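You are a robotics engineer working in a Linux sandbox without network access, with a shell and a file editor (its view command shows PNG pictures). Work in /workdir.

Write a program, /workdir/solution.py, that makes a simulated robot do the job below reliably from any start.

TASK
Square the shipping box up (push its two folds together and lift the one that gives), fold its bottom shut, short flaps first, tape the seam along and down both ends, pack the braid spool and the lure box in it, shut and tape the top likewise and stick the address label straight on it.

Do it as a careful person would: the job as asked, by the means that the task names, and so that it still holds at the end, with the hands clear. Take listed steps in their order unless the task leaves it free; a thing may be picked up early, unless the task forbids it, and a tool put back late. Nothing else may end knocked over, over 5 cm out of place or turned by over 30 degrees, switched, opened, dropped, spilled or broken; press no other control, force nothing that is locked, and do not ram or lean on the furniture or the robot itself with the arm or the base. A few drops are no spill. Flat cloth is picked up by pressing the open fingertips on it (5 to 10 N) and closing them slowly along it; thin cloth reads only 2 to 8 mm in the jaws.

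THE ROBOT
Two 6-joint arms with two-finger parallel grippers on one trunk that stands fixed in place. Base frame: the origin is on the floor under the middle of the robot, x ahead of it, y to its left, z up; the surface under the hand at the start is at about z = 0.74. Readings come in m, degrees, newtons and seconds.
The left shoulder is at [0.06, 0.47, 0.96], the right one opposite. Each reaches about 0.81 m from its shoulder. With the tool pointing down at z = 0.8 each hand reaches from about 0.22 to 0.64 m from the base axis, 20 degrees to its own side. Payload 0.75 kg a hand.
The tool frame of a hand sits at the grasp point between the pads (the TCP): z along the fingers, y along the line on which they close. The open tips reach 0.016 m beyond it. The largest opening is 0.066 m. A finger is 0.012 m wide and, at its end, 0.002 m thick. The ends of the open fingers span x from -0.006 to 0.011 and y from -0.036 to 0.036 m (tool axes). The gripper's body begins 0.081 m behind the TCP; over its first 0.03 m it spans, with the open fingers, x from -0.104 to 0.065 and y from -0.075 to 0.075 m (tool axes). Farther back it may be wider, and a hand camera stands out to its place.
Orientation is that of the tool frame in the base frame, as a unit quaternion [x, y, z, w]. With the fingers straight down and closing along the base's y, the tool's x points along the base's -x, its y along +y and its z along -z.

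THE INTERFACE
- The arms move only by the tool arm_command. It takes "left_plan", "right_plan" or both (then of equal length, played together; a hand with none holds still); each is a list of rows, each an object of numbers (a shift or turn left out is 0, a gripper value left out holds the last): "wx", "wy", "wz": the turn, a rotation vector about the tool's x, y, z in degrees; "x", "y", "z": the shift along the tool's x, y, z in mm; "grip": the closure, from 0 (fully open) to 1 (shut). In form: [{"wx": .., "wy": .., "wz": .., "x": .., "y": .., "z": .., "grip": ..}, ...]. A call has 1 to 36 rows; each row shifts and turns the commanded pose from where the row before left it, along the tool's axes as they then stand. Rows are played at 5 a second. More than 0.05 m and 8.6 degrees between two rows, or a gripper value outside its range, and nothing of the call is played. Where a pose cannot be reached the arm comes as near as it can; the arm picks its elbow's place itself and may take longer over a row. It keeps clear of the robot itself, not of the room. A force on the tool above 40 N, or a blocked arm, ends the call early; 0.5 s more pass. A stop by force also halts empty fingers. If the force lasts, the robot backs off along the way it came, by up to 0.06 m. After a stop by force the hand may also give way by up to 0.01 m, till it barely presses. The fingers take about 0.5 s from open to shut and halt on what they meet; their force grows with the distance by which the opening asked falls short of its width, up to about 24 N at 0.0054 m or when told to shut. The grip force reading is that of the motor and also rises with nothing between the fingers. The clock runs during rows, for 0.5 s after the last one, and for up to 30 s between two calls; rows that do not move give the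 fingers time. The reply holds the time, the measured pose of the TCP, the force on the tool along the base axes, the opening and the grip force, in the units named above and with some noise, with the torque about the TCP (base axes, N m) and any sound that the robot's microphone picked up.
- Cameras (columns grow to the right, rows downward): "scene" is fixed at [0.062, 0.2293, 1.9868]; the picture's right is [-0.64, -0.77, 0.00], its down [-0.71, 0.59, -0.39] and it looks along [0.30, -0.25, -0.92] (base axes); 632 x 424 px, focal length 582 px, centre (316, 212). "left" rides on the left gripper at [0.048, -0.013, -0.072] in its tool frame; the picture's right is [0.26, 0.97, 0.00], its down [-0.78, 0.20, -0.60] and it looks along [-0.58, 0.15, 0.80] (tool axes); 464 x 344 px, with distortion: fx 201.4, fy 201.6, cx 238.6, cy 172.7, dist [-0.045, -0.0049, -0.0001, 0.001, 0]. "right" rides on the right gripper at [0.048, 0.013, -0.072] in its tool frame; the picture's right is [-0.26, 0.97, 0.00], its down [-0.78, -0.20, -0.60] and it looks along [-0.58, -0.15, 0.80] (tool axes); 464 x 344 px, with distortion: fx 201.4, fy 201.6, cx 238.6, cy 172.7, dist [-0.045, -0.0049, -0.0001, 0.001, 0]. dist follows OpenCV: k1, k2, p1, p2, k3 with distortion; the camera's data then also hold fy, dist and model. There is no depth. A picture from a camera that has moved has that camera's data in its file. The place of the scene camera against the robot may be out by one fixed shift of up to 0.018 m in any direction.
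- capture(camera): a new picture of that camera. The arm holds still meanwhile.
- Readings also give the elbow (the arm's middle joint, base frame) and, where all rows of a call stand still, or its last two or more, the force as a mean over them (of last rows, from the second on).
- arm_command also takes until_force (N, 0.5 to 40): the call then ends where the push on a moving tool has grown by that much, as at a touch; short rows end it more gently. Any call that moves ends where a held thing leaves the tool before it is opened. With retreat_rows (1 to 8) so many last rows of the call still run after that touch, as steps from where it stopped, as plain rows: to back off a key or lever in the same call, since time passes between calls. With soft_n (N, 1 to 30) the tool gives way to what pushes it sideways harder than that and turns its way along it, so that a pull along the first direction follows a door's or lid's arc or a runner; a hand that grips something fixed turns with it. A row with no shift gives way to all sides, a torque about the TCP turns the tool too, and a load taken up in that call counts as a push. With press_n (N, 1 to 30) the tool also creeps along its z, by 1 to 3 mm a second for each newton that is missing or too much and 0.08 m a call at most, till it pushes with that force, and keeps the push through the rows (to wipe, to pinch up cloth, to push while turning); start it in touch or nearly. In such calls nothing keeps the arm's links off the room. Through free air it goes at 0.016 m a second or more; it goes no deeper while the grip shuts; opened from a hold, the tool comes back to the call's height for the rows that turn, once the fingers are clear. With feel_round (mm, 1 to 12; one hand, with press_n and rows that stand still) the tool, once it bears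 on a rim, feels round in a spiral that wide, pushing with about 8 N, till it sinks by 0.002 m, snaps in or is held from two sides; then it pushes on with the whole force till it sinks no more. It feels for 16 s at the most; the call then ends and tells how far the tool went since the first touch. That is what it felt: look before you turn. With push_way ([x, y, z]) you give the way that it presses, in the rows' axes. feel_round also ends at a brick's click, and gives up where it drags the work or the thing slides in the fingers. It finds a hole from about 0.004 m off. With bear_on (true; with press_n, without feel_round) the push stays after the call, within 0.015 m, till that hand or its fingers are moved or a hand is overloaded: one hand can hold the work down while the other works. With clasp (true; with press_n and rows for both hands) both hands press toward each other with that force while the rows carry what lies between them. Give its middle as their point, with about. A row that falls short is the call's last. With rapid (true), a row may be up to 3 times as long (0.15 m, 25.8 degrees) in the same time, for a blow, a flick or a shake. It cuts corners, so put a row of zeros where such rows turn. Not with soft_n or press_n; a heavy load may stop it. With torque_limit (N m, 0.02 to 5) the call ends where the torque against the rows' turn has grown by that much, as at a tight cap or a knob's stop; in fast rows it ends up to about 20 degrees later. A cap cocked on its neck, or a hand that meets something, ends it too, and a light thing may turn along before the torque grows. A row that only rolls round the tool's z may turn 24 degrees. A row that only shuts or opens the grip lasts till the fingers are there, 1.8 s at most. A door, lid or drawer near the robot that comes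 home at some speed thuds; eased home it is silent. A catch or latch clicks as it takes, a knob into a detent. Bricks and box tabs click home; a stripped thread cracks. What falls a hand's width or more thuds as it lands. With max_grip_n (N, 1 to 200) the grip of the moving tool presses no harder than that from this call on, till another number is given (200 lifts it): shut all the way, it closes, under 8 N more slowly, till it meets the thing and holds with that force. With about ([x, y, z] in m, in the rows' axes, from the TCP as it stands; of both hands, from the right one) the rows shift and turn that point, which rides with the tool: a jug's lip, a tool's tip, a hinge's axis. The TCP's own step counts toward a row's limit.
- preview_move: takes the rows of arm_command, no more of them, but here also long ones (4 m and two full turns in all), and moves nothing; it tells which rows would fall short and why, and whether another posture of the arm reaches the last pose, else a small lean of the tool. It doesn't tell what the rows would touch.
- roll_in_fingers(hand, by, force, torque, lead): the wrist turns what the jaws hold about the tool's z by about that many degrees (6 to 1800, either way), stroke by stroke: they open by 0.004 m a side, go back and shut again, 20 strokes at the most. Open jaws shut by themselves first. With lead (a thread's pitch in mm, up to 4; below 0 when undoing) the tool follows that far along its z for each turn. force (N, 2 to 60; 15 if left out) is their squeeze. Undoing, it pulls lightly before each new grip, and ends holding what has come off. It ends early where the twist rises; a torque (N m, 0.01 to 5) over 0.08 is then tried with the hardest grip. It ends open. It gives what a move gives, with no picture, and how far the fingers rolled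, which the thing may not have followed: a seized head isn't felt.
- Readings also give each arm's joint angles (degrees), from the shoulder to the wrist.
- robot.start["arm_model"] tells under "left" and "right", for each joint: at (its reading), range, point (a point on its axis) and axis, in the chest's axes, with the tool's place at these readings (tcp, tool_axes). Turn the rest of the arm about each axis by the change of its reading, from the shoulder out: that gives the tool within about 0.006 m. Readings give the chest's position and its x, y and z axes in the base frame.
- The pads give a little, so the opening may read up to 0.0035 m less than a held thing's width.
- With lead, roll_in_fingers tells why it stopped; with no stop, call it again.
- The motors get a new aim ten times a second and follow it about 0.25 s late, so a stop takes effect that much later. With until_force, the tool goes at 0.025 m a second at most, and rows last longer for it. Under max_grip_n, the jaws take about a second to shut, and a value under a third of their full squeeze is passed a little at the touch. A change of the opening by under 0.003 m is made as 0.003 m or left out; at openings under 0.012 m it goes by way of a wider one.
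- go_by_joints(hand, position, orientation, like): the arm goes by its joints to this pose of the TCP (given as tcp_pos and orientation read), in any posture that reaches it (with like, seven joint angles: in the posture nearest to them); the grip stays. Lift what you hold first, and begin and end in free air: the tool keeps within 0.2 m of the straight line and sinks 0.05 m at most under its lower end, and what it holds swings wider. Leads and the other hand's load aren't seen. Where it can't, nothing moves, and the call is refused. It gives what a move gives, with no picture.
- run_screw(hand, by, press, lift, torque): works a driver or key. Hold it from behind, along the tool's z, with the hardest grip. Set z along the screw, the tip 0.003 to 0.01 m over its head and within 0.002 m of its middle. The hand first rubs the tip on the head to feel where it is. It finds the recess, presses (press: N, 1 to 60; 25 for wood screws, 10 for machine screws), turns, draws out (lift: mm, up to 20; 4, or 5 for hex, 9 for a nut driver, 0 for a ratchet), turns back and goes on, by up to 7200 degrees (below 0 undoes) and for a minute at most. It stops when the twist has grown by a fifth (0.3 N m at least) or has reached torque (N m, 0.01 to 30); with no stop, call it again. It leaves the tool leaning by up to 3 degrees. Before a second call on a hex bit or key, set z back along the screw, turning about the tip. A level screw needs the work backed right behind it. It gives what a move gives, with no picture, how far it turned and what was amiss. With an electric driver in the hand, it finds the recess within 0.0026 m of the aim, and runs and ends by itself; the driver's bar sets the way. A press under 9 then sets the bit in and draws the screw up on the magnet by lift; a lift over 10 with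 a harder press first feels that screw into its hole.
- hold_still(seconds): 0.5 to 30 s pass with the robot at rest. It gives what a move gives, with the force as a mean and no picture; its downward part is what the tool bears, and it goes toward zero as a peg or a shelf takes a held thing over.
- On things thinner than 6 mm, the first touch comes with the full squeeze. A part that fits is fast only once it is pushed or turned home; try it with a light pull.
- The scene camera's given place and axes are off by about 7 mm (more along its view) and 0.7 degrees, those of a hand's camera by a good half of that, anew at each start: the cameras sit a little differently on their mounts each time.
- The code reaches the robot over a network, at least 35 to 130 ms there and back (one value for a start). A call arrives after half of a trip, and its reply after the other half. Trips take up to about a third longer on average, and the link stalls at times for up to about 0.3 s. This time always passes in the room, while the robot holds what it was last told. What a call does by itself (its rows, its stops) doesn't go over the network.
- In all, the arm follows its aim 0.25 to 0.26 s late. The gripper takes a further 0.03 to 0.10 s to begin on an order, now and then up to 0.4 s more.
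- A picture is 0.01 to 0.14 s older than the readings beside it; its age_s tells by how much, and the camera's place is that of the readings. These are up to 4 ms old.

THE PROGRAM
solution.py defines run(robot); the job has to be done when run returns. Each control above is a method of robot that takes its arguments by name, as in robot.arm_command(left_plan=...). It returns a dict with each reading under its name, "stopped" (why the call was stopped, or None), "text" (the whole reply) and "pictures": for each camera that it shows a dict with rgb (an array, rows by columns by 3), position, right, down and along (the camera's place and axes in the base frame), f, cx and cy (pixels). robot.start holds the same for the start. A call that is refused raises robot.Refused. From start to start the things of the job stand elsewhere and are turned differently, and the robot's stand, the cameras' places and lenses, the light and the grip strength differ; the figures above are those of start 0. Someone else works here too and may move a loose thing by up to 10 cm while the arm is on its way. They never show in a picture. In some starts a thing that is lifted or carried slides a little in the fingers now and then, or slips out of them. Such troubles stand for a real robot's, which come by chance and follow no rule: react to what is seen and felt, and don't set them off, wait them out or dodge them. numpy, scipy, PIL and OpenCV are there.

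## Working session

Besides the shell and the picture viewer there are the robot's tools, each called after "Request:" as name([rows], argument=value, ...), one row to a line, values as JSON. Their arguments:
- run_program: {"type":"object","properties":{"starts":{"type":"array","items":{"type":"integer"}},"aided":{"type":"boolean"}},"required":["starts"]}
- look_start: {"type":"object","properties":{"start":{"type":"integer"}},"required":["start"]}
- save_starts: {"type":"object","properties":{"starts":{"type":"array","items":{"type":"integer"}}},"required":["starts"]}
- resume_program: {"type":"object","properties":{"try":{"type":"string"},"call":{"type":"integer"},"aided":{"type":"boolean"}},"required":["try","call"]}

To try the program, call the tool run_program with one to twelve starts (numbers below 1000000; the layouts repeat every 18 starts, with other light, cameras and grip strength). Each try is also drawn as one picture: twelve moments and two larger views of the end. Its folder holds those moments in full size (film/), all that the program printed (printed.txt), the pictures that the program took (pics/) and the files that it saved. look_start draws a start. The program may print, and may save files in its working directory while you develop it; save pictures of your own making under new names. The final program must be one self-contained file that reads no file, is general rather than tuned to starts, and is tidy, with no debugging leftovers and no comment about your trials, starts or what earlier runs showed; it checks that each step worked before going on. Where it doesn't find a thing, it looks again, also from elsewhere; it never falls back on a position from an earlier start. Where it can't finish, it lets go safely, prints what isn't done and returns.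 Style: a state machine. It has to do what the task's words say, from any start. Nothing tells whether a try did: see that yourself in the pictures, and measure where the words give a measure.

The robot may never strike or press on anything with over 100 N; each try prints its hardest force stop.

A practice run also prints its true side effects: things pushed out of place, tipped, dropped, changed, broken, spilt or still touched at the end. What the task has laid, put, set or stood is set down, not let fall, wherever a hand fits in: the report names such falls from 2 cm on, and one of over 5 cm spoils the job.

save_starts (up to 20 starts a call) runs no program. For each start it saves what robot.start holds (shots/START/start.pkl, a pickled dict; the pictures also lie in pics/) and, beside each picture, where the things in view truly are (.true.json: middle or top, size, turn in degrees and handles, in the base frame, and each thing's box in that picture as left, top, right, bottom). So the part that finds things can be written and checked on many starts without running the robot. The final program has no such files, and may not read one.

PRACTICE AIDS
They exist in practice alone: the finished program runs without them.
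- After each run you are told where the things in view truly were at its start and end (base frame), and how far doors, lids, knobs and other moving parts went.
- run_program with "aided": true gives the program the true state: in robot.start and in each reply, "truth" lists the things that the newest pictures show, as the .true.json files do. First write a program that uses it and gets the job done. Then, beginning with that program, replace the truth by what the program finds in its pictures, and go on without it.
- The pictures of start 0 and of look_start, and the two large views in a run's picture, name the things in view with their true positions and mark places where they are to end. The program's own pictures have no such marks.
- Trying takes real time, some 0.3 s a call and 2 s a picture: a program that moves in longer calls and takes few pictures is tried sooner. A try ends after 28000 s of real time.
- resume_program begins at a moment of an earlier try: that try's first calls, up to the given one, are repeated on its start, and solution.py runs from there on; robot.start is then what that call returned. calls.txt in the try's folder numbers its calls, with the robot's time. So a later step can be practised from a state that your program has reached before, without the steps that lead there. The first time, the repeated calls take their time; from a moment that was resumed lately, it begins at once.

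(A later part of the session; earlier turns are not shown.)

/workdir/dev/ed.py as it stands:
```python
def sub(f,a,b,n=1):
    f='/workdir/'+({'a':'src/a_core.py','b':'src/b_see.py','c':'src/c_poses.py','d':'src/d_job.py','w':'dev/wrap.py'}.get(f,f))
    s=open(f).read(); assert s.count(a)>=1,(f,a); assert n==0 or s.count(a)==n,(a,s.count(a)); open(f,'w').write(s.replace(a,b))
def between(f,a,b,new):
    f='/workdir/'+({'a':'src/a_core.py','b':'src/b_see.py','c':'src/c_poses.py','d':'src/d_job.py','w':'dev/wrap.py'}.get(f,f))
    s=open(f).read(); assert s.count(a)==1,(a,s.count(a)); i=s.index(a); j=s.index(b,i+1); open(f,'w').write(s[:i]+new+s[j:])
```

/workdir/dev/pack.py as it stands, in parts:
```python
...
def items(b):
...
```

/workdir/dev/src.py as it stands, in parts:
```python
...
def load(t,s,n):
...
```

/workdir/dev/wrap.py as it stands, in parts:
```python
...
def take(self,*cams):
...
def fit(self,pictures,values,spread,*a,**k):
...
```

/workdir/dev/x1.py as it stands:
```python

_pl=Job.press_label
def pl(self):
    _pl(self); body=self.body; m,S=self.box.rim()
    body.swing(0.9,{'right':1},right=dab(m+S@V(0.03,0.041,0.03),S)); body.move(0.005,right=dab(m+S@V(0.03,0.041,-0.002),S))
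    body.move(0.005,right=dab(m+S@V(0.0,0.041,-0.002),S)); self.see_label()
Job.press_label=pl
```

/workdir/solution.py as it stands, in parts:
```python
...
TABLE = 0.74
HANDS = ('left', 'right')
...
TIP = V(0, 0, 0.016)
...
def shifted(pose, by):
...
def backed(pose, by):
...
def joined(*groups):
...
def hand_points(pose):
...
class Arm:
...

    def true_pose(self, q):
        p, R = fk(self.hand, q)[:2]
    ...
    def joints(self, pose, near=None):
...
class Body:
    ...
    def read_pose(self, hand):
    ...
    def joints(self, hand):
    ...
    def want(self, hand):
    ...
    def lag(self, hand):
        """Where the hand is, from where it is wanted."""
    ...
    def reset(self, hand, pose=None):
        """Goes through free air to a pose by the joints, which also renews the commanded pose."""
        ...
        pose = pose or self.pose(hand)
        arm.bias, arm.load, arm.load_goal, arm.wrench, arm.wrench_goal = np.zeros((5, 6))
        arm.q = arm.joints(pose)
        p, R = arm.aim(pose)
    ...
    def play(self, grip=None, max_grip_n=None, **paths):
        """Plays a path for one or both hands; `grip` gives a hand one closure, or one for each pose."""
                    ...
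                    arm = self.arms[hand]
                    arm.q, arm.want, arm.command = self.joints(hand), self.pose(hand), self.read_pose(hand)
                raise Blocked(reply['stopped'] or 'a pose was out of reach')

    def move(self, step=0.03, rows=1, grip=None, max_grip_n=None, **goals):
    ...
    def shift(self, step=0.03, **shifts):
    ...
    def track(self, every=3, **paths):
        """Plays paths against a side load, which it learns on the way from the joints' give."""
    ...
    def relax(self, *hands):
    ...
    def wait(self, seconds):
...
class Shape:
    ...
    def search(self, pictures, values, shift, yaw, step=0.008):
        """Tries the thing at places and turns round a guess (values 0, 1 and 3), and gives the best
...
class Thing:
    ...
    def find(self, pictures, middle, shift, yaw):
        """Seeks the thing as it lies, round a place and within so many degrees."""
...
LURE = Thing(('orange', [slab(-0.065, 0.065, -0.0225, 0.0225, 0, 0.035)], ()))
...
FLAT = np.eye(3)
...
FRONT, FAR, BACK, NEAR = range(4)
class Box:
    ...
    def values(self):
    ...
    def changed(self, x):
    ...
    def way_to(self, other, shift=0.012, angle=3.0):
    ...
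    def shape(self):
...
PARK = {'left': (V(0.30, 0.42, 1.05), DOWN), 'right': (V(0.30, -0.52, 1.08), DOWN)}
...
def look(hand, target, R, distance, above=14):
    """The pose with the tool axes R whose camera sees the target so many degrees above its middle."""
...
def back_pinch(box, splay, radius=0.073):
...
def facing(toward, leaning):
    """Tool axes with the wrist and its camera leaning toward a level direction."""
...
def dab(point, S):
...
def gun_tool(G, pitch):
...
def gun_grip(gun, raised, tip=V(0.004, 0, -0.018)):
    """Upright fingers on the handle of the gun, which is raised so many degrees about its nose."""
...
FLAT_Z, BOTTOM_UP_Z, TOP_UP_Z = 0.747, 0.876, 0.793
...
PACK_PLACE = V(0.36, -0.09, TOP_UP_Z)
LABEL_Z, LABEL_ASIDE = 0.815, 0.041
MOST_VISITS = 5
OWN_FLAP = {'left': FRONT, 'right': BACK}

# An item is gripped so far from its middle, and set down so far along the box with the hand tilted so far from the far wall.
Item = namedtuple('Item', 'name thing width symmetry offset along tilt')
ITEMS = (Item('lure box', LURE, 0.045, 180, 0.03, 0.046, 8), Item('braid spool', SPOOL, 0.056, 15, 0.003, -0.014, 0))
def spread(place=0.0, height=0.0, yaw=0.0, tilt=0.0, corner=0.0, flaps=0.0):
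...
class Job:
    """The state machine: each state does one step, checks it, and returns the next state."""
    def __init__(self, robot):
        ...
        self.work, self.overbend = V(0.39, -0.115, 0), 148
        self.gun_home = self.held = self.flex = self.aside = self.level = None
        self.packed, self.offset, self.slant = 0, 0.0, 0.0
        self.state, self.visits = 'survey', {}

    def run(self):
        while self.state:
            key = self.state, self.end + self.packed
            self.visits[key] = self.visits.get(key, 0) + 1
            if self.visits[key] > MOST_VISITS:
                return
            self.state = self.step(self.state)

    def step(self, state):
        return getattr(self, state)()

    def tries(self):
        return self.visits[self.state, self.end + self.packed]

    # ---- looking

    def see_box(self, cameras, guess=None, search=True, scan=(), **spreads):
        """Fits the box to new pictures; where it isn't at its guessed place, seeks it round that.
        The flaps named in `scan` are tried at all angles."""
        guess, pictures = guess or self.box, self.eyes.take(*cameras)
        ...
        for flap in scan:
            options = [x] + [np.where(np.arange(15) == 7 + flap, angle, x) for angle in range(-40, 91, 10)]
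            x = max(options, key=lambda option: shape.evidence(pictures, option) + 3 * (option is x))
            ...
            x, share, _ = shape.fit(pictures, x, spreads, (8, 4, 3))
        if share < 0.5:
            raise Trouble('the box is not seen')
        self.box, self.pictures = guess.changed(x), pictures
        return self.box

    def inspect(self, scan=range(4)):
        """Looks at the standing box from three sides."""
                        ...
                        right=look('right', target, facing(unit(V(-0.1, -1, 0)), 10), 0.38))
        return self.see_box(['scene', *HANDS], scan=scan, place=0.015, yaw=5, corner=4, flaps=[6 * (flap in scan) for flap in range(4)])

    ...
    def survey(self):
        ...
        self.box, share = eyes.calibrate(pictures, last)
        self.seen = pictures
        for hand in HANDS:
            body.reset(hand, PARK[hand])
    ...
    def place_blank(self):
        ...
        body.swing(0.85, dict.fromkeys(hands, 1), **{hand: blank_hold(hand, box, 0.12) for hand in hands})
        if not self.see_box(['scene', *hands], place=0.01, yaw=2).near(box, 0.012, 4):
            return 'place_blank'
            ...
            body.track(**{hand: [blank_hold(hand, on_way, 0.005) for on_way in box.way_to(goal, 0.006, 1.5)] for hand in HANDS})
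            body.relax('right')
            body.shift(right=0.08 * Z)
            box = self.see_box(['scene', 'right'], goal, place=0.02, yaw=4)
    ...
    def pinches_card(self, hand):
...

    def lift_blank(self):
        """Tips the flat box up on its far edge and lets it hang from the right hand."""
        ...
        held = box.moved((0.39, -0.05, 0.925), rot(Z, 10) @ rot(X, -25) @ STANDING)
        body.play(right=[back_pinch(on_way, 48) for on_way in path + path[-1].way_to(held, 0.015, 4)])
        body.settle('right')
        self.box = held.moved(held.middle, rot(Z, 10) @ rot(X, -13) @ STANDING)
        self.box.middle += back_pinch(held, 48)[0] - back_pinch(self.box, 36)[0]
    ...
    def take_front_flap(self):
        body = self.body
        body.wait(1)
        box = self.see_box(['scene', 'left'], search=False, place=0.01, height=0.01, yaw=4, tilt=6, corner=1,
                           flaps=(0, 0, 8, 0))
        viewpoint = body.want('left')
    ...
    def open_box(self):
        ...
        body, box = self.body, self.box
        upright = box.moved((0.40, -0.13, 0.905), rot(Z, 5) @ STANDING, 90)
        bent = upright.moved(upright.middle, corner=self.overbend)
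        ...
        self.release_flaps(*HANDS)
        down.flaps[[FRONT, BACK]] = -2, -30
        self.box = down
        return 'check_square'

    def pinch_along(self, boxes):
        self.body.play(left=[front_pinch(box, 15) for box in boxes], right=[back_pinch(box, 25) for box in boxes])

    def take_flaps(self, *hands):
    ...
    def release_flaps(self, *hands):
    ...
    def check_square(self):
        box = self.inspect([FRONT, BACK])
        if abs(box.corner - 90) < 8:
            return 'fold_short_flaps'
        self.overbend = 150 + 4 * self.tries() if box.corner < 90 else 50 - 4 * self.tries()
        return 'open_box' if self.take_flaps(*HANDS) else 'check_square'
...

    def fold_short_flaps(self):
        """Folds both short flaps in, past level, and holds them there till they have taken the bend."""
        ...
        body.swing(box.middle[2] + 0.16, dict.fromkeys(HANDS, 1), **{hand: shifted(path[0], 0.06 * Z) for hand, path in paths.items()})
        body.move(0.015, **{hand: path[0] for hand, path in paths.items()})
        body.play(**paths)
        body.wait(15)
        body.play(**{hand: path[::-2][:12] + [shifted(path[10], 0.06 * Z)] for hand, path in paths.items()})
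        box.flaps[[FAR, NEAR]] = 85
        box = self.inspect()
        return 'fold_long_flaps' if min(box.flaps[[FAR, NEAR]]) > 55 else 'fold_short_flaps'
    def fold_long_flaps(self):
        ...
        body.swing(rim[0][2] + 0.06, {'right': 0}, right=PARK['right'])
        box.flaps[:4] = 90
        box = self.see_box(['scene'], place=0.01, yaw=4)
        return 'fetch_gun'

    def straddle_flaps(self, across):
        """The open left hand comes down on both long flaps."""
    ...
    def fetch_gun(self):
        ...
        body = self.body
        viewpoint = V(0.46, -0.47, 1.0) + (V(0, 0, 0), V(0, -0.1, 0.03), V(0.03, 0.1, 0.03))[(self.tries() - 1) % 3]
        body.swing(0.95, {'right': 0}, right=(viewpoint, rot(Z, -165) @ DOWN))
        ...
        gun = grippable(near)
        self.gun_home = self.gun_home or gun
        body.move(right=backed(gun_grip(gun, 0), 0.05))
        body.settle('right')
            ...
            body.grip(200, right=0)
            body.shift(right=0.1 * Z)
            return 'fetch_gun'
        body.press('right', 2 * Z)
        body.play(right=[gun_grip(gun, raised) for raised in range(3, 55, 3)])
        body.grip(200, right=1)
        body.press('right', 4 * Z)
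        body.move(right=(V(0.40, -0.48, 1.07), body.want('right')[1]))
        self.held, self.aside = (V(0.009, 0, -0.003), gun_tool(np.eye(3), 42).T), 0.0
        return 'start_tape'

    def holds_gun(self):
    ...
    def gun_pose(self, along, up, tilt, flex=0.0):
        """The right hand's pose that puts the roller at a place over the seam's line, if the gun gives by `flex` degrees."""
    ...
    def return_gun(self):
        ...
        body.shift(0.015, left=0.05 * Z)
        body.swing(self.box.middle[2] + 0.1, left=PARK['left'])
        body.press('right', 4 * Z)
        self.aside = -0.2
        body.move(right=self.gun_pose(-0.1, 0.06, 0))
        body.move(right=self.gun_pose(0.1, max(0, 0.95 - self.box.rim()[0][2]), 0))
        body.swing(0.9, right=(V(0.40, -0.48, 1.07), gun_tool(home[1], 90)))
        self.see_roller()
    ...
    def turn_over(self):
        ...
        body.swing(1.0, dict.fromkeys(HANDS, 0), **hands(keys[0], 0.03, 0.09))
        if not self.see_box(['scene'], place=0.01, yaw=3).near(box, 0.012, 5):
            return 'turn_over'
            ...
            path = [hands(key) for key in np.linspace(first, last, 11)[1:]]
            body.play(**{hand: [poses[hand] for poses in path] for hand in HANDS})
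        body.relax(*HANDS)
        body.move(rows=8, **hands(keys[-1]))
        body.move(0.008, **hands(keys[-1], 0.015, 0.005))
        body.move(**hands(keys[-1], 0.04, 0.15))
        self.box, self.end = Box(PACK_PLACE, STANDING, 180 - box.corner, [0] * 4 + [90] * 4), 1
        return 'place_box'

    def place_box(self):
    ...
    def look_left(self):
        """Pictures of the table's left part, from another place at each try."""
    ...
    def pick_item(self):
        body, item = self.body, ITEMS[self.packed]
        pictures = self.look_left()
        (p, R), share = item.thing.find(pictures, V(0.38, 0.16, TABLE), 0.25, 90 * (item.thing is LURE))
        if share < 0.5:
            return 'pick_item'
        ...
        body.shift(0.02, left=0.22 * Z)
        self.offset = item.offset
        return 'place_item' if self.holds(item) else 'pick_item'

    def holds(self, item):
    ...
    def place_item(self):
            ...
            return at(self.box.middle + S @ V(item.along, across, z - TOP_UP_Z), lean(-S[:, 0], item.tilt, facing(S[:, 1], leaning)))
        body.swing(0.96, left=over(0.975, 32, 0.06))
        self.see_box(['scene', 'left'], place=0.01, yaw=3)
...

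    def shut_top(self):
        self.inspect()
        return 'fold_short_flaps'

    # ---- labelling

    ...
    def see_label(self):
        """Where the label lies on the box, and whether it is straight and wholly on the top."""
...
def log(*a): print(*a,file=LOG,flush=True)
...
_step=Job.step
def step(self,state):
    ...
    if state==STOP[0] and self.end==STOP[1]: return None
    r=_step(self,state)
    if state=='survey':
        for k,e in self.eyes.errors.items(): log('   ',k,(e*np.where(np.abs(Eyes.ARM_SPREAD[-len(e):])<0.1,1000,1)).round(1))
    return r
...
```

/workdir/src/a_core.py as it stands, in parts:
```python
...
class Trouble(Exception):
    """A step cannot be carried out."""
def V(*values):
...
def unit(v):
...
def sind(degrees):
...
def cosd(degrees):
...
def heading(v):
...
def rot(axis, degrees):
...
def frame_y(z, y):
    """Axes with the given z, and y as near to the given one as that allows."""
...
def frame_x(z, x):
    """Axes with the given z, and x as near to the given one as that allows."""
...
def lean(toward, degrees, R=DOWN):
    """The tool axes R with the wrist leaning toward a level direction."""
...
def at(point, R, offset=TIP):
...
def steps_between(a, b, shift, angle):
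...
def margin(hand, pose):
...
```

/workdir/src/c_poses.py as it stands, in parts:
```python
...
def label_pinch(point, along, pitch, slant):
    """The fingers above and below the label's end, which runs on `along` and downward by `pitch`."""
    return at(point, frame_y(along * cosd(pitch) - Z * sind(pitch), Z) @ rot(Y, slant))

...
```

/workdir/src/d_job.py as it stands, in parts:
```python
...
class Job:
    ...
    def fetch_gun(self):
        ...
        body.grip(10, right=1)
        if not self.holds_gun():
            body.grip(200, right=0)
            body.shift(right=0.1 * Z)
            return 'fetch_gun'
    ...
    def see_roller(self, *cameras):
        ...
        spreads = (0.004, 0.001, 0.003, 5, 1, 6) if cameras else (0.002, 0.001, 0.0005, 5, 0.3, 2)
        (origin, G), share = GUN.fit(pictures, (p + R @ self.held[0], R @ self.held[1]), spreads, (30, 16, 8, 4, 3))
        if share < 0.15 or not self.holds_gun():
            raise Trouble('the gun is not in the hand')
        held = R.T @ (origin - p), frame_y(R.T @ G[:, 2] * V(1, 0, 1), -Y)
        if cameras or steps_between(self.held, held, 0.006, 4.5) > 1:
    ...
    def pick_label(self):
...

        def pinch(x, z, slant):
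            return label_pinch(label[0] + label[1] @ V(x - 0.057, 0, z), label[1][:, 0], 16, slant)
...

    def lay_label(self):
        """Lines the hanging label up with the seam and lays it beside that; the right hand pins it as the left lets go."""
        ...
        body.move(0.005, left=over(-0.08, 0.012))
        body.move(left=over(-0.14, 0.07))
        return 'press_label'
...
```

```bash
cd /workdir/dev && cat v.py | cut -c1-200 | head -30; cat src.py; python3 v.py 95 2 216:228 c4 s0.8; python3 layouts.py | cut -c1-170 | head -20
```

```text
from src import *
# v.py try start n n n [b] [c3] [s1.0]
a=sys.argv[3:]; o={x[0]:x[1:] for x in a if x[0].isalpha()}; N=numbers(*sys.argv[1:3]); ns=[]
for x in a:
    if x[0]=='-': ns+=N[int(x):]
    elif ':' in x: lo,hi=map(int,x.split(':')); ns+=[n for n in N if lo<=n<=hi]
    elif x[0].isdigit(): ns.append(int(x))
ims=[]
for n in ns:
    p=load(*sys.argv[1:3],n); b=truth_box(p) if 'b' in o else None; s=float(o.get('s',1))*(0.78 if p.camera=='scene' else 1)
    if 'k' in o and p.camera[0] not in o['k']: continue
    ims.append(overlay(p,b and b.shape(),b and b.values(),s,f'{n} {p.camera}'))
sheet(ims,int(o.get('c',3)))
import glob,pickle,time,sys,json
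exec(''.join(open(f).read() for f in sorted(glob.glob('/workdir/src/[a-z]_*.py'))))
np.set_printoptions(suppress=True,linewidth=200)
class Fake:
    """replays one reading and picture"""
    def __init__(s,rd): s.start=rd
    def capture(s,camera): return dict(s.rd,text='',pictures={camera:s.pic})
def replay(data,body=None,eyes=None):
    f=Fake(data[0][2]); body=body or Body(f); body.robot=f; eyes=eyes or Eyes(body); pics=[]
    for cam,p,rd,*_ in data: f.rd,f.pic=rd,p; pics+=eyes.take(cam)
    return body,eyes,pics
def show(pic,shape,x,name,scale=1,reach=3):
    im=cv2.resize(np.clip(pic.rgb[...,::-1],0,255).astype('u1'),None,fx=scale,fy=scale)
    ids,pl,uv,n=shape.outline(pic,x); hit,ok=pic.edges(shape.colour,uv,n,reach); ok=ok&(np.linalg.norm(hit-uv,axis=1)<1.5)
    for a,o in zip(uv,ok): cv2.circle(im,tuple(int(v) for v in (a+.5)*scale),1+(scale>1),(0,255,0) if o else (0,0,255),-1)
    cv2.imwrite(name,im)
def load(t,s,n):
    d=glob.glob(f'/workdir/runs/{int(t):03d}_start{s}')[0]; cam,rgb,f,c,pose,tool,screens,truth=pickle.load(open(f'{d}/p{int(n):04d}.pkl','rb'))
    p=object.__new__(Picture); p.camera,p.rgb,p.f,p.centre,p.pose,p.tool,p.screens,p.truth,p.maps=cam,rgb.astype('f4'),f,c,pose,tool,screens,truth,{}
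    p.size=V(rgb.shape[1],rgb.shape[0]); return p
def numbers(t,s): return sorted(int(f[-8:-4]) for f in glob.glob(f'/workdir/runs/{int(t):03d}_start{s}/p[0-9]*.pkl'))
_w=open('/workdir/dev/wrap.py').read(); exec(_w[_w.index('class D:'):_w.index('_call=Body.call')])
def truth_box(p):
    D.truth=p.truth; b=true_box()
    if b: b.flaps=np.nan_to_num(b.flaps)
    return b
def overlay(p,shape=None,x=None,scale=1,text=''):
    im=cv2.resize(np.clip(p.rgb[...,::-1],0,255).astype('u1'),None,fx=scale,fy=scale)
    if shape:
        ids,pl,uv,n=shape.outline(p,x); hit,ok=p.edges(shape.colour,uv,n,3); ok=ok&(np.linalg.norm(hit-uv,axis=1)<1.5)
        for a,o in zip(uv,ok): cv2.circle(im,tuple(int(v) for v in (a+.5)*scale),1+(scale>1),(0,255,0) if o else (0,0,255),-1)
    cv2.putText(im,text,(3,14),0,0.5,(0,255,255),1); return im
def sheet(ims,cols=3,name='/tmp/a.png'):
    h,w=max(i.shape[0] for i in ims),max(i.shape[1] for i in ims); rows=-(-len(ims)//cols); o=np.zeros((rows*h,cols*w,3),'u1')
    for k,i in enumerate(ims): o[k//cols*h:k//cols*h+i.shape[0],k%cols*w:k%cols*w+i.shape[1]]=i
    cv2.imwrite(name,o)
 0 box 0.400 -0.090    0 |spoo 0.36  0.07    3 |box 0.29  0.14    3 |feed 0.55  0.14    0 |gun 0.41 -0.49   10 |leaf 0.73 -0.17    0
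 1 box 0.383 -0.011  -16 |spoo 0.44  0.18  -47 |box 0.34  0.33  202 |feed 0.57  0.23  -25 |gun 0.45 -0.40   24
 2 box 0.400 -0.090    0 |spoo 0.42  0.15   23 |box 0.25  0.20  184 |feed 0.55  0.14    0
 3 box 0.400 -0.140    0 |spoo 0.38  0.11   -5 |box 0.28  0.07  186 |feed 0.55  0.09    0 |leaf 0.73 -0.23    0
 4 box 0.450 -0.090    0 |spoo 0.41  0.09  -83 |box 0.39  0.23   70 |feed 0.60  0.14    0
 5 box 0.385 -0.166   13 |spoo 0.40  0.04  183 |box 0.34  0.15   57 |feed 0.59  0.11   -2
 6 box 0.330 -0.102   15 |spoo 0.30  0.19  174 |box 0.41  0.12  -19 |feed 0.58  0.16   -3
 7 box 0.400 -0.090    0 |spoo 0.39  0.17   -9 |box 0.25  0.20  180 |feed 0.55  0.14    0
 8 box 0.450 -0.140    0 |spoo 0.46  0.04  190 |box 0.36  0.12   79 |feed 0.60  0.09    0
 9 box 0.341 -0.053   16 |spoo 0.40  0.21  124 |box 0.30  0.28  158 |feed 0.59  0.17   -2 |gun 0.42 -0.41    4
10 box 0.380 -0.121    9 |spoo 0.37  0.20  151 |box 0.35  0.11   86 |feed 0.54  0.15   17 |leaf 0.71 -0.17    1
11 box 0.450 -0.140    0 |spoo 0.49  0.15  179 |box 0.32  0.16   -1 |feed 0.60  0.09    0
12 box 0.401 -0.121   13 |spoo 0.39  0.06   85 |box 0.53  0.18   -7 |feed 0.68  0.15   18 |leaf 0.79 -0.16   -9
13 box 0.459 -0.132    6 |spoo 0.43  0.10  138 |box 0.32  0.14  165 |feed 0.58  0.08    3 |gun 0.44 -0.52   15 |leaf 0.75 -0.24   -9
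14 box 0.379 -0.106    2 |spoo 0.46  0.14  -19 |box 0.36  0.12    3 |feed 0.64  0.13    6
15 box 0.433 -0.046   -9 |spoo 0.49  0.20  184 |box 0.34  0.19    0 |feed 0.67  0.17   -2 |gun 0.46 -0.42   -5 |leaf 0.76 -0.16    1
16 box 0.464 -0.073   17 |spoo 0.44  0.17  217 |box 0.33  0.17  -20 |feed 0.58  0.15   -3 |gun 0.52 -0.42    3
17 box 0.447 -0.120    6 |spoo 0.43  0.09   71 |box 0.40  0.21  236 |feed 0.62  0.14    2 |gun 0.55 -0.49   20
```

View /tmp/a.png

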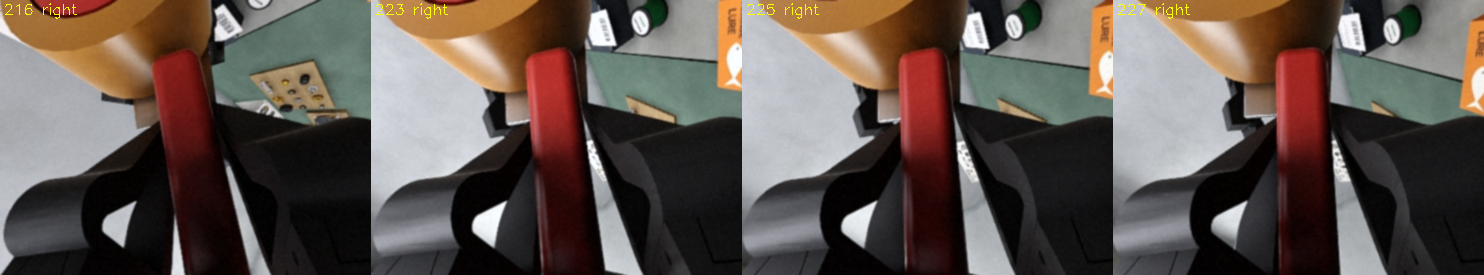

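```bash
cd /workdir/dev && cat > g4.py <<'E'
from src import *
box=Box((0.392,-0.105,TOP_UP_Z),rot(Z,-32)@STANDING,90,[90]*8); m,S=box.rim()
SL=range(-50,21,10)
for pitch in (20,28):
  for a,z in ((-0.04,0.11),(-0.042,0.008),(-0.08,0.012),(-0.09,0.06)):
    print(pitch,a,z,[(s,*ik('left',label_pinch(m+S@V(a,0.041,z),S[:,0],pitch,s))[3:5].round().astype(int).tolist()) for s in SL])
for i in range(18):
    T=json.load(open(f'../shots/{i}/pics/000_scene.true.json')); T=T if isinstance(T,list) else T['things']
    for c in('left','right'):
        U=json.load(open(f'../shots/{i}/pics/000_{c}.true.json')); T+=U if isinstance(U,list) else U['things']
    t=next(t for t in T if t['name']=='label feeder'); R=rot(Z,t['yaw']+90); p=V(*t['centre'][:2],0.815)-0.026*R[:,0]
    f=lambda s,x:label_pinch(p+R@V(x-0.057,0,0.003),R[:,0],16,s)
    print(i,[round(1000*min(clearance(f(s,x),box.panels()) for x in(-0.035,-0.01,0.014))) for s in SL],[round(min(margin('left',f(s,x)) for x in(-0.035,0.014))) for s in SL])
E
python3 g4.py
```

```text
20 -0.04 0.11 [(-50, -119, 43), (-40, -135, 32), (-30, -161, 24), (-20, 159, 21), (-10, 124, 27), (0, 104, 37), (10, 91, 48), (20, 83, 60)]
20 -0.042 0.008 [(-50, -129, 50), (-40, -147, 43), (-30, -168, 38), (-20, 167, 36), (-10, 142, 37), (0, 119, 42), (10, 103, 50), (20, 90, 59)]
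20 -0.08 0.012 [(-50, -134, 53), (-40, -151, 47), (-30, -172, 42), (-20, 164, 40), (-10, 140, 41), (0, 119, 46), (10, 103, 53), (20, 91, 62)]
20 -0.09 0.06 [(-50, -131, 49), (-40, -149, 42), (-30, -172, 36), (-20, 160, 34), (-10, 134, 37), (0, 113, 44), (10, 98, 53), (20, 87, 63)]
28 -0.04 0.11 [(-50, -107, 39), (-40, -117, 27), (-30, -139, 14), (-20, 145, 9), (-10, 97, 19), (0, 83, 33), (10, 76, 46), (20, 72, 59)]
28 -0.042 0.008 [(-50, -121, 45), (-40, -137, 36), (-30, -160, 28), (-20, 167, 23), (-10, 131, 26), (0, 106, 34), (10, 90, 44), (20, 80, 56)]
28 -0.08 0.012 [(-50, -127, 47), (-40, -143, 38), (-30, -166, 31), (-20, 163, 28), (-10, 131, 30), (0, 107, 37), (10, 91, 47), (20, 81, 58)]
28 -0.09 0.06 [(-50, -123, 44), (-40, -139, 33), (-30, -165, 25), (-20, 156, 22), (-10, 120, 27), (0, 99, 36), (10, 86, 48), (20, 78, 60)]
0 [95, 73, 53, 34, 16, 0, 0, -1] [12, -4, 9, 28, 30, 28, 24, 20]
1 [280, 255, 227, 201, 177, 155, 130, 109] [23, 27, 30, 33, 15, -4, 14, 32]
2 [95, 73, 53, 34, 16, 0, 0, -1] [12, -4, 9, 28, 30, 28, 24, 20]
3 [58, 41, 25, 4, 0, -2, 0, 11] [4, -3, 17, 28, 26, 23, 19, 14]
4 [97, 73, 54, 33, 16, 0, -1, -1] [18, 0, 3, 23, 27, 25, 21, 16]
5 [79, 58, 39, 20, 4, -2, -2, 0] [17, -1, 5, 25, 26, 24, 20, 15]
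6 [120, 101, 79, 59, 42, 24, 5, 3] [26, 8, -5, 15, 30, 29, 26, 22]
7 [95, 73, 53, 34, 16, 0, 0, -1] [12, -4, 9, 28, 30, 28, 24, 20]
8 [58, 41, 21, 2, -2, -2, 4, 1] [11, -3, 11, 25, 23, 20, 16, 10]
9 [131, 105, 85, 64, 47, 30, 14, 2] [27, 9, -4, 14, 30, 28, 25, 21]
10 [58, 37, 16, 0, 1, -2, 3, 1] [4, 23, 29, 28, 25, 21, 16, 10]
11 [58, 41, 21, 2, -2, -2, 4, 1] [11, -3, 11, 25, 23, 20, 16, 10]
12 [81, 55, 32, 14, 1, 2, 3, 0] [-2, 12, 20, 18, 14, 9, 0, -13]
13 [42, 25, 6, 2, -2, -2, 4, 2] [1, 1, 21, 25, 23, 19, 14, 7]
14 [86, 62, 39, 14, -2, -2, 1, -2] [9, -3, 14, 24, 22, 18, 13, 6]
15 [170, 144, 122, 95, 72, 54, 40, 33] [20, 18, -1, 8, 24, 22, 19, 14]
16 [114, 93, 73, 52, 36, 16, 0, -1] [24, 7, -3, 16, 30, 28, 25, 21]
17 [99, 74, 53, 35, 18, -2, 4, -1] [16, -2, 5, 26, 25, 23, 19, 13]
```

```bash
cd /workdir/dev && sed -i 's/^SL=.*/SL=range(-20,21,10)\ndef label_pinch(point, along, pitch, slant): return at(point, frame_y(along * cosd(pitch) - Z * sind(pitch), -Z) @ rot(Y, -slant))/; s/\[3:5\]/[3:6]/; s/(20,28)/(20,)/' g4.py && python3 g4.py
```

```text
20 -0.04 0.11 [(-20, 159, 21, 100), (-10, 124, 27, 131), (0, 104, 37, 148), (10, 91, 48, 158), (20, 83, 60, 165)]
20 -0.042 0.008 [(-20, 167, 36, 91), (-10, 142, 37, 110), (0, 119, 42, 128), (10, 103, 50, 141), (20, 90, 59, 151)]
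20 -0.08 0.012 [(-20, 164, 40, 92), (-10, 140, 41, 109), (0, 119, 46, 124), (10, 103, 53, 137), (20, 91, 62, 146)]
20 -0.09 0.06 [(-20, 160, 34, 96), (-10, 134, 37, 116), (0, 113, 44, 132), (10, 98, 53, 143), (20, 87, 63, 152)]
0 [56, 45, 32, 17, 4] [28, 30, 28, 24, 20]
1 [236, 220, 201, 182, 166] [33, 15, -4, 14, 32]
2 [56, 45, 32, 17, 4] [28, 30, 28, 24, 20]
3 [17, 6, -2, 1, 2] [28, 26, 23, 19, 14]
4 [74, 56, 41, 30, 23] [23, 27, 25, 21, 16]
5 [51, 32, 17, 5, -1] [25, 26, 24, 20, 15]
6 [95, 76, 61, 49, 40] [15, 30, 29, 26, 22]
7 [56, 45, 32, 17, 4] [28, 30, 28, 24, 20]
8 [31, 14, -1, 1, 1] [25, 23, 20, 16, 10]
9 [106, 88, 73, 61, 53] [14, 30, 28, 25, 21]
10 [21, 11, -1, 2, 1] [28, 25, 21, 16, 10]
11 [31, 14, -1, 1, 1] [25, 23, 20, 16, 10]
12 [71, 51, 24, 3, 3] [18, 14, 9, 0, -13]
13 [13, 0, -1, 3, 2] [25, 23, 19, 14, 7]
14 [67, 51, 38, 21, -1] [24, 22, 18, 13, 6]
15 [145, 127, 112, 92, 65] [8, 24, 22, 19, 14]
16 [87, 68, 53, 41, 32] [16, 30, 28, 25, 21]
17 [77, 60, 46, 36, 22] [26, 25, 23, 19, 13]
```

```bash
cd /workdir && python3 - <<'E'
import sys; sys.path.insert(0,'dev')
from ed import *
sub('c',"frame_y(along * cosd(pitch) - Z * sind(pitch), Z) @ rot(Y, slant))","frame_y(along * cosd(pitch) - Z * sind(pitch), -Z) @ rot(Y, -slant))")
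sub('c',"def label_pinch(",'''def nudge(rim, across, z):
    """The open left hand with both fingertips before the front wall."""
    m, S = rim
    return at(m + S @ V(0, across, z), lean(unit(V(-0.4, 1, 0)), 28, frame_x(-Z, S[:, 1])))


def label_pinch(''')
between('d',"        def pinch(x, z, slant):","    def lay_label",'''        def pinch(x, z):
            return label_pinch(label[0] + label[1] @ V(x - 0.057, 0, z), label[1][:, 0], 16, self.slant)
        self.slant = max(-10, heading(label[0] - SHOULDER['left']) + 18 - heading(label[1][:, 0]))
        if min(clearance(pinch(x, 0), self.box.panels()) for x in (-0.035, -0.01, 0.014)) < 0.02 and self.tries() < 3:
            return 'make_room'
        body.swing(0.9, {'left': 0.4}, left=pinch(-0.05, 0.07))
        near, share = LABEL.refit(self.eyes.take('left', 'scene'), label)
        if share < 0.4 or steps_between(label, near, 0.012, 8) > 1:
            return 'pick_label'
        label = near
        body.move(left=pinch(-0.03, 0.008))
        body.settle('left')
        body.move(0.008, left=pinch(0.014, -0.001))
        body.grip(200, left=1)
        for x, z in ((-0.006, 0.007), (-0.026, 0.017), (-0.036, 0.06), (-0.036, 0.14)):
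            body.move(0.01, left=pinch(x, z))
        return 'lay_label'

    def make_room(self):
        """Pushes the shut box away from the feeder."""
        body, rim = self.body, self.box.rim()
        body.swing(0.88, left=nudge(rim, 0.11, 0.04))
        body.move(0.015, left=nudge(rim, 0.105, -0.025))
        body.move(0.005, left=nudge(rim, 0.045, -0.025))
        body.move(0.015, left=nudge(rim, 0.08, 0.05))
        self.park('left')
        self.see_box(['scene'], self.box.moved(self.box.middle - 0.04 * rim[1][:, 1]), place=0.02, yaw=8)
        return 'pick_label'

''')
sub('d',"body.move(left=over(-0.14, 0.07))","body.move(left=over(-0.11, 0.07))")
sub('d',"""        if share < 0.15 or not self.holds_gun():
            raise Trouble('the gun is not in the hand')
""","""        if not self.holds_gun():
            raise Trouble('the gun is not in the hand')
""")
sub('d',"(origin, G), share = GUN.fit(pictures, (p + R","(origin, G), _ = GUN.fit(pictures, (p + R")
E
cd dev; python3 -c "
from src import *
r=Box((0.392,-0.105,TOP_UP_Z),rot(Z,-32)@STANDING).rim()
for a in((0.11,0.04),(0.105,-0.025),(0.045,-0.025),(0.08,0.05),(0.005,-0.025)): print(margin('left',nudge(r,*a)),ik('left',nudge(r,*a)).round())"; cd ..; C=150 dev/H 95 2 "== hook_flap" 30 | grep -v "^#.*e -*[012] -*[012] -*[012]$" | head -30; dev/H 95 1 "== pick_item" 8
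```

```text
18.469202364412386 [-48.  39.  67. -13.  49.  81.]
21.068772775916123 [-48.  44.  70. -14.  40.  83.]
15.147520975023498 [-54.  48.  62. -10.  43.  73.]
15.20212100523497 [-51.  40.  62. -10.  51.  76.]
10.248362604552607 [-58.  52.  54.  -7.  46.  67.]
== hook_flap end 0 at call 57 cpu 8
#58 |l 426 -79 770 e 5 -1 8 w0.0 |r 324 -242 823 e -1 0 -2 || 454 -174 747 y89 up 0.00 c2 [0 -0 0 0]
   seen 465 -170 747 y89 up 0.00 c2 [0 0 0 0] ERR 11 5 0 [ 0.1 -0.   0.3] c0 < 0.99>
#61 |r 331 -239 779 e 0 4 -1 || 454 -174 747 y89 up 0.00 c2 [0 -0 0 ?]
#64 |r 345 -238 781 e -4 5 0 || 454 -174 747 y89 up 0.00 c2 [0 -0 -0 ?]
#65 |r 391 -240 849 e -5 4 -5 || 463 -169 747 y92 up 0.00 c2 [0 -0 -53 ?]
#66 |r 351 -244 872 e 0 -1 0 || 463 -169 747 y93 up 0.00 c2 [0 -0 -23 ?]
   seen 474 -165 747 y93 up 0.00 c2 [0 0 62 0] ERR 11 4 0 [0.1 0.  0.1] c0 < 1.00 0.97>
== hook_flap end 0 at call 69 cpu 10
#70 |l 430 -76 770 e 8 1 8 w0.0 |r 338 -247 825 e -1 0 0 || 463 -170 747 y93 up 0.00 c2 [0 -0 -23 -0]
   seen 474 -165 747 y93 up 0.00 c2 [0 0 62 0] ERR 11 4 0 [0.1 0.  0.1] c0 < 0.99>
#73 |r 347 -244 782 e 0 2 1 || 463 -169 747 y93 up 0.00 c2 [0 -0 -23 -0]
#77 |r 405 -242 852 e -6 1 -5 || 463 -169 747 y93 up 0.00 c2 [0 -0 -62 -0]
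#78 |r 364 -246 872 e -1 0 0 || 463 -169 747 y93 up 0.00 c2 [0 -0 -28 -0]
   seen 474 -165 747 y93 up 0.00 c2 [0 0 53 0] ERR 11 4 0 [0.1 0.  0.2] c0 < 0.99 1.00>
== hook_flap end 0 at call 81 cpu 11
== pick_item end 1 at call 251 cpu 35
#252 |l 361 243 1017 e 0 -1 0 || 366 -88 792 y-0 c92 [0 0 1 -0]
   thing 346 327 740 -68 < 1.00>
== pick_item end 1 at call 254 cpu 38
#255 |l 301 341 1018 e 0 -2 1 || 
   thing 347 327 740 -69 < 0.86>
```

```bash
cd /workdir && python3 - <<'E'
import sys; sys.path.insert(0,'dev')
from ed import *
# ---- core
sub('a',"""                    arm.q, arm.want, arm.command = self.joints(hand), self.pose(hand), self.read_pose(hand)
""","""                    arm.q, arm.want, arm.command = self.joints(hand), self.pose(hand), self.read_pose(hand)
                    arm.unload()
""")
sub('a',"""        arm.bias, arm.load, arm.load_goal, arm.wrench, arm.wrench_goal = np.zeros((5, 6))
""","        arm.unload()\n")
sub('a',"    def true_pose(self, q):","""    def unload(self):
        self.bias, self.load, self.load_goal, self.wrench, self.wrench_goal = np.zeros((5, 6))

    def true_pose(self, q):""")
# ---- machine
between('d',"MOST_VISITS = 5","# An item is",'''MOST_VISITS = 7
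OWN_FLAP = {'left': FRONT, 'right': BACK}

STEPS = ('square the box up', 'fold the bottom shut', 'tape the bottom', 'pack the box',
         'fold the top shut', 'tape the top', 'stick the label on')

# Where the job goes on once the hands are free again after trouble in a state, if not in that state itself.
AFTER_TROUBLE = {
    'hook_flap': 'place_blank', 'pinch_flap': 'place_blank', 'place_blank': 'find_box', 'lift_blank': 'find_box',
    'take_front_flap': 'find_box', 'open_box': 'find_box', 'check_square': 'find_box', 'turn_over': 'find_box',
    'place_box': 'find_box', 'place_item': 'place_box', 'fold_short_flaps': 'shut_end', 'fold_long_flaps': 'shut_end',
    'hold_flaps': 'check_tape', 'fetch_gun': 'return_gun', 'start_tape': 'return_gun', 'finish_tape': 'return_gun',
    'make_room': 'pick_label'}

''')
between('d',"        self.gun_home = self.held","    def tries(self):",'''        self.gun_home = self.held = self.flex = self.aside = self.level = None
        self.gun_astray, self.packed, self.slant = False, 0, 0.0
        self.bearing, self.way_back = (), []
        self.state, self.failed, self.done, self.visits = 'survey', None, 0, {}

    def run(self):
        while self.state:
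            key = self.state, self.end + self.packed
            self.visits[key] = self.visits.get(key, 0) + 1
            self.state = self.step(self.state) if self.visits[key] <= MOST_VISITS else self.give_up()
        undone = STEPS[self.done:] + ('put the tape gun back',) * self.gun_astray
        print('Not done: ' + ', '.join(undone) if undone else 'The box is packed, taped and labelled.')

    def step(self, state):
        try:
            return getattr(self, state)()
        except (Trouble, self.body.robot.Refused) as trouble:
            print(f'Trouble in {state}: {trouble}')
            if state != 'recover':
                self.failed = state
            return 'recover'

''')
sub('d',"    # ---- looking\n",'''    # ---- getting out of trouble

    def recover(self):
        """Sets down and lets go what the hands bear, and takes them up into free air."""
        body = self.body
        if self.way_back and self.pinches_card('right'):
            self.park('left')
            body.play(right=self.way_back)
        for _ in range(25):
            if not self.bearing or any(body.lag(hand)[2] > 0.007 or hand_points(body.want(hand))[:, 2].min() < TABLE + 0.015
                                       for hand in self.bearing):
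                break
            body.shift(0.005, **dict.fromkeys(self.bearing, -0.01 * Z))
        body.relax(*HANDS)
        for hand in HANDS:
            if self.pinches_card(hand) and self.failed != 'lay_label':
                self.release_flaps(hand)
            elif hand in self.bearing:
                body.move(rows=8, grip={hand: 0}, max_grip_n=200, **{hand: backed(body.want(hand), 0.005)})
        self.bearing, self.way_back = (), []
        for hand in HANDS:
            pose = body.want(hand)
            body.move(0.015, **{hand: shifted(backed(pose, 0.03), np.clip(1.12 - pose[0][2], 0, 0.15) * Z)})
            body.reset(hand)
        return AFTER_TROUBLE.get(self.failed, self.failed)

    def give_up(self):
        self.failed = None
        self.step('recover')
        if self.holds_gun():
            self.step('return_gun')
        self.step('leave')

    def leave(self):
        self.park(*HANDS)

    def find_box(self):
        """Seeks the box in each posture that it can have now, and goes on from the one that it has."""
        box = self.box
        if self.done < 3:
            guesses = {'place_blank': Box((0.42, -0.14, FLAT_Z), FLAT, 2),
                       'check_square': Box((0.40, -0.11, BOTTOM_UP_Z), rot(Z, -15) @ STANDING)}
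        else:
            guesses = {'turn_over': Box((0.39, -0.09, BOTTOM_UP_Z), rot(Z, -15) @ STANDING, flaps=[90] * 4 + [0] * 4),
                       'place_box': Box(PACK_PLACE, STANDING, flaps=[0] * 4 + [90] * 4)}
        self.overlook(V(*box.middle[:2], BOTTOM_UP_Z) + rot(Z, 120 * self.tries()) @ (0.02 * X))
        pictures, found = self.eyes.take('scene', *HANDS), {}
        for state, guess in guesses.items():
            start, _ = guess.shape().search(pictures, guess.values(), 0.2, 50)
            x, share, _ = guess.shape().fit(pictures, start, spread(0.02, yaw=5, corner=8 * (guess.corner > 45)), (20, 12, 6, 3, 3))
            found[state] = share, guess.changed(x)
        state = max(found, key=lambda state: found[state][0])
        if found[state][0] < 0.55:
            return 'find_box'
        self.box, self.end = found[state][1], int(state == 'place_box')
        self.park(*HANDS)
        return state

    # ---- looking
''')
sub('d',"for angle in range(-40, 91, 10)]","for angle in range(-50, 91 if x[6] > 45 else 1, 10)]")
between('d',"    def inspect(self","        return self.see_box(['scene', *HANDS], scan=scan",'''    def overlook(self, middle):
        target = middle + 0.04 * Z
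        self.body.swing(target[2] + 0.13, left=look('left', target, facing(unit(V(-0.3, 1, 0)), 28), 0.36),
                        right=look('right', target, facing(unit(V(-0.1, -1, 0)), 10), 0.38))

    def inspect(self, scan=range(4)):
        """Looks at the standing box from three sides."""
        self.overlook(self.box.middle)
''')
# squaring
sub('d',"""        body.play(right=[back_pinch(on_way, 48) for on_way in path + path[-1].way_to(held, 0.015, 4)])
        body.settle('right')
""","""        path = [back_pinch(on_way, 48) for on_way in path + path[-1].way_to(held, 0.015, 4)]
        body.play(right=path)
        self.way_back = path[::-1]
        body.settle('right')
""")
sub('d',"""        body.wait(1)
        box = self.see_box(['scene', 'left'], search""","""        body.wait(1)
        self.check_pinch('right')
        box = self.see_box(['scene', 'left'], search""")
sub('d',"    def lift_blank(self):","""    def check_pinch(self, *hands):
        if not all(map(self.pinches_card, hands)):
            raise Trouble('a flap has slipped out of the fingers')

    def lift_blank(self):""")
sub('d',"""        upright = box.moved((0.40, -0.13, 0.905)""","""        self.bearing, self.way_back = HANDS, []
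        upright = box.moved((0.40, -0.13, 0.905)""")
sub('d',"""    def pinch_along(self, boxes):
""","""    def pinch_along(self, boxes):
        self.check_pinch(*HANDS)
""")
sub('d',"""        down.flaps[[FRONT, BACK]] = -2, -30
        self.box = down
""","""        down.flaps[[FRONT, BACK]] = -2, -30
        self.box, self.bearing = down, ()
""")
sub('d',"""        if abs(box.corner - 90) < 8:
            return""","""        if abs(box.corner - 90) < 8:
            self.done = 1
            return""")
sub('d',"        self.seen = pictures\n","")
# shutting
sub('d',"""    def shut_top(self):
        self.inspect()
        return 'fold_short_flaps'

""","")
sub('d',"    def fold_short_flaps(self):","""    def shut_end(self):
        return 'fold_short_flaps' if self.inspect().flaps[FRONT] < 25 else 'fold_long_flaps'

    def fold_short_flaps(self):""")
sub('d',"""        body.move(0.015, **{hand: path[0] for hand, path in paths.items()})
""","""        if self.box_has_moved():
            return 'shut_end'
        body.move(0.015, **{hand: path[0] for hand, path in paths.items()})
""")
sub('d',"    def overlook(self, middle):","""    def box_has_moved(self, *cameras):
        before = self.box
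        return not self.see_box(['scene', *cameras], place=0.01, yaw=3).near(before, 0.012, 5)

    def overlook(self, middle):""")
sub('d',"if not self.see_box(['scene', *hands], place=0.01, yaw=2).near(box, 0.012, 4):","if self.box_has_moved(*hands):")
sub('d',"if not self.see_box(['scene'], place=0.01, yaw=3).near(box, 0.012, 5):","if self.box_has_moved():")
sub('d',"        box.flaps[[FAR, NEAR]] = 85\n","        self.box.flaps[[FAR, NEAR]] = 85\n")
sub('d',"""        box = self.see_box(['scene'], place=0.01, yaw=4)
        return 'fetch_gun'
""","""        return 'check_flaps'

    def hold_flaps(self):
        self.park('right')
        self.straddle_flaps(0)
        self.box.flaps[:4] = 90
        return 'check_flaps'

    def check_flaps(self):
        \"\"\"Both long flaps are down if the left fingertips lie at the rim's height on either side of the seam.\"\"\"
        m, S = self.see_box(['scene'], place=0.01, yaw=4).rim()
        p, R = self.body.pose('left')
        _, across, up = S.T @ (p + R @ TIP - m)
        if abs(across) < 0.024 and abs(up) < 0.016:
            self.done = 2 + 3 * self.end
            return 'fetch_gun'
        self.body.relax('left')
        self.body.shift(0.015, left=0.08 * Z)
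        return 'hold_flaps'
""")
# gun
sub('d',"""        self.held, self.aside = (V(0.009, 0, -0.003), gun_tool(np.eye(3), 42).T), 0.0
        return 'start_tape'
""","""        if not self.holds_gun():
            return 'fetch_gun'
        return 'return_gun' if self.gun_astray else 'start_tape'
""")
sub('d',"        self.gun_home = self.gun_home or gun\n","        self.gun_home, self.held = self.gun_home or gun, (V(0.009, 0, -0.003), gun_tool(np.eye(3), 42).T)\n")
sub('d',"""        viewpoint = V(0.46, -0.47, 1.0) +""","""        body.relax('right')
        viewpoint = V(0.46, -0.47, 1.0) +""")
sub('d',"""        body.swing(self.box.middle[2] + 0.1, left=PARK['left'])
        body.press""","""        body.swing(self.box.middle[2] + 0.1, left=PARK['left'])
        if not self.holds_gun():
            return 'check_gun' if home else 'check_tape'
        body.press""")
sub('d',"""        body.move(right=self.gun_pose(-0.1, 0.06, 0))
        body.move(right=self.gun_pose(0.1, max(0, 0.95 - self.box.rim()[0][2]), 0))
""","""        if body.want('right')[0][0] < 0.3:
            body.move(right=self.gun_pose(-0.1, 0.06, 0))
        if body.want('right')[0][1] > -0.35:
            body.move(right=self.gun_pose(0.1, max(0.04, 0.95 - self.box.rim()[0][2]), 0))
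""")
sub('d',"""        body.shift(right=0.1 * Z)
        return 'check_tape'
""","""        body.shift(right=0.1 * Z)
        return 'check_gun'

    def check_gun(self):
        self.body.relax('right')
        self.body.swing(self.box.middle[2] + 0.12, {'right': 0}, right=backed(gun_grip(self.gun_home, 0), 0.1))
        gun, share = GUN.refit(self.eyes.take('right'), self.gun_home)
        self.gun_astray = bool(share < 0.5 or steps_between(self.gun_home, gun, 0.025, 14) > 1)
        return 'fetch_gun' if self.gun_astray and self.tries() < 4 else 'check_tape'
""")
sub('d',"""            box.flaps[:4] = 90
            return 'pick_label' if self.end else 'turn_over'
        return None
""","""            box.flaps[:4], self.done = 90, 3 + 3 * self.end
            return 'pick_label' if self.end else 'turn_over'
        return 'hold_flaps'
""")
# turning
sub('d',"""            body.play(**{hand: [poses[hand] for poses in path] for hand in HANDS})
        body.relax(*HANDS)
""","""            body.play(**{hand: [poses[hand] for poses in path] for hand in HANDS})
            self.bearing = HANDS
            if (body.lag('right') - body.lag('left')) @ rot(Z, last[3]) @ Y > 0.035:
                self.bearing = ()
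                raise Trouble('the box is not between the hands')
        self.bearing = ()
        body.relax(*HANDS)
""")
# packing
sub('d',"""        if share < 0.5:
            return 'pick_item'
        solids""","""        if share < 0.5:
            return 'look_inside' if self.tries() > 2 else 'pick_item'
        solids""")
sub('d',"        self.offset = item.offset\n","")
sub('d',"""        body, item = self.body, ITEMS[self.packed]
        pictures = self.look_left()
""","""        body, item = self.body, ITEMS[self.packed]
        body.relax('left')
        pictures = self.look_left()
""")
between('d',"        body.swing(0.96, left=over(0.975, 32, 0.06))","    # ---- labelling",'''        self.bearing = ('left',)
        body.swing(0.96, left=over(0.975, 32, 0.06))
        self.see_box(['scene', 'left'], place=0.01, yaw=3)
        body.move(left=over(0.97, 35))
        body.move(0.015, left=over(0.9, 28))
        body.track(2, left=[over(z) for z in np.linspace(0.88, 0.764, 10)])
        body.relax('left')
        held, down = self.holds(item), body.lag('left')[2] < 0.014
        if down:
            body.grip(200, left=1 - min(item.width + 0.011, 0.066) / 0.066)
        body.move(0.015, left=over(0.88))
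        body.move(left=over(0.97, 30, 0))
        self.bearing = ()
        if not held:
            return 'look_inside'
        return self.next_item() if down else 'place_item'

    def next_item(self):
        self.packed += 1
        if self.packed < len(ITEMS):
            return 'pick_item'
        self.done = 4
        return 'shut_end'

    def look_inside(self):
        """Looks whether an item that has left the hand lies in the box."""
        thing, floor = ITEMS[self.packed].thing, V(*self.box.middle[:2], TABLE + 0.007)
        self.body.swing(0.97, dict.fromkeys(HANDS, 0), left=PARK['left'], right=look('right', floor, facing(-Y, 0), 0.32, 30))
        pictures = self.eyes.take('right', 'scene')
        self.park('right')
        for picture in pictures:
            picture.screens = joined(picture.screens, self.box.panels())
        (p, _), share = thing.find(pictures, floor, 0.09, 90 * (thing is LURE))
        inside = (np.abs((p - floor) @ self.box.rim()[1]) < V(0.11, 0.075, 1)).all()
        return self.next_item() if share > 0.5 and inside else 'pick_item'

''')
sub('d',"""        self.see_label()
        self.park('right')
        return None
""","""        if self.see_label()[1]:
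            self.done = len(STEPS)
        return 'leave'
""")
sub('w',"    r=_step(self,state)\n","    r=_step(self,state)\n    if r=='recover': log('   TROUBLE in',state)\n")
open('dev/x1.py','w').write('''
_pl=Job.press_label
def pl(self):
    _pl(self); body=self.body; m,S=self.box.rim()
    body.swing(0.9,{'right':1},right=dab(m+S@V(0.03,0.041,0.03),S)); body.move(0.005,right=dab(m+S@V(0.03,0.041,-0.002),S))
    body.move(0.005,right=dab(m+S@V(0.0,0.041,-0.002),S)); self.see_label(); return 'leave'
Job.press_label=pl
''')
E
python3 dev/mk.py x=x1.py; python3 -m pyflakes solution.py 2>/dev/null | head
```

```text
(no output)
```

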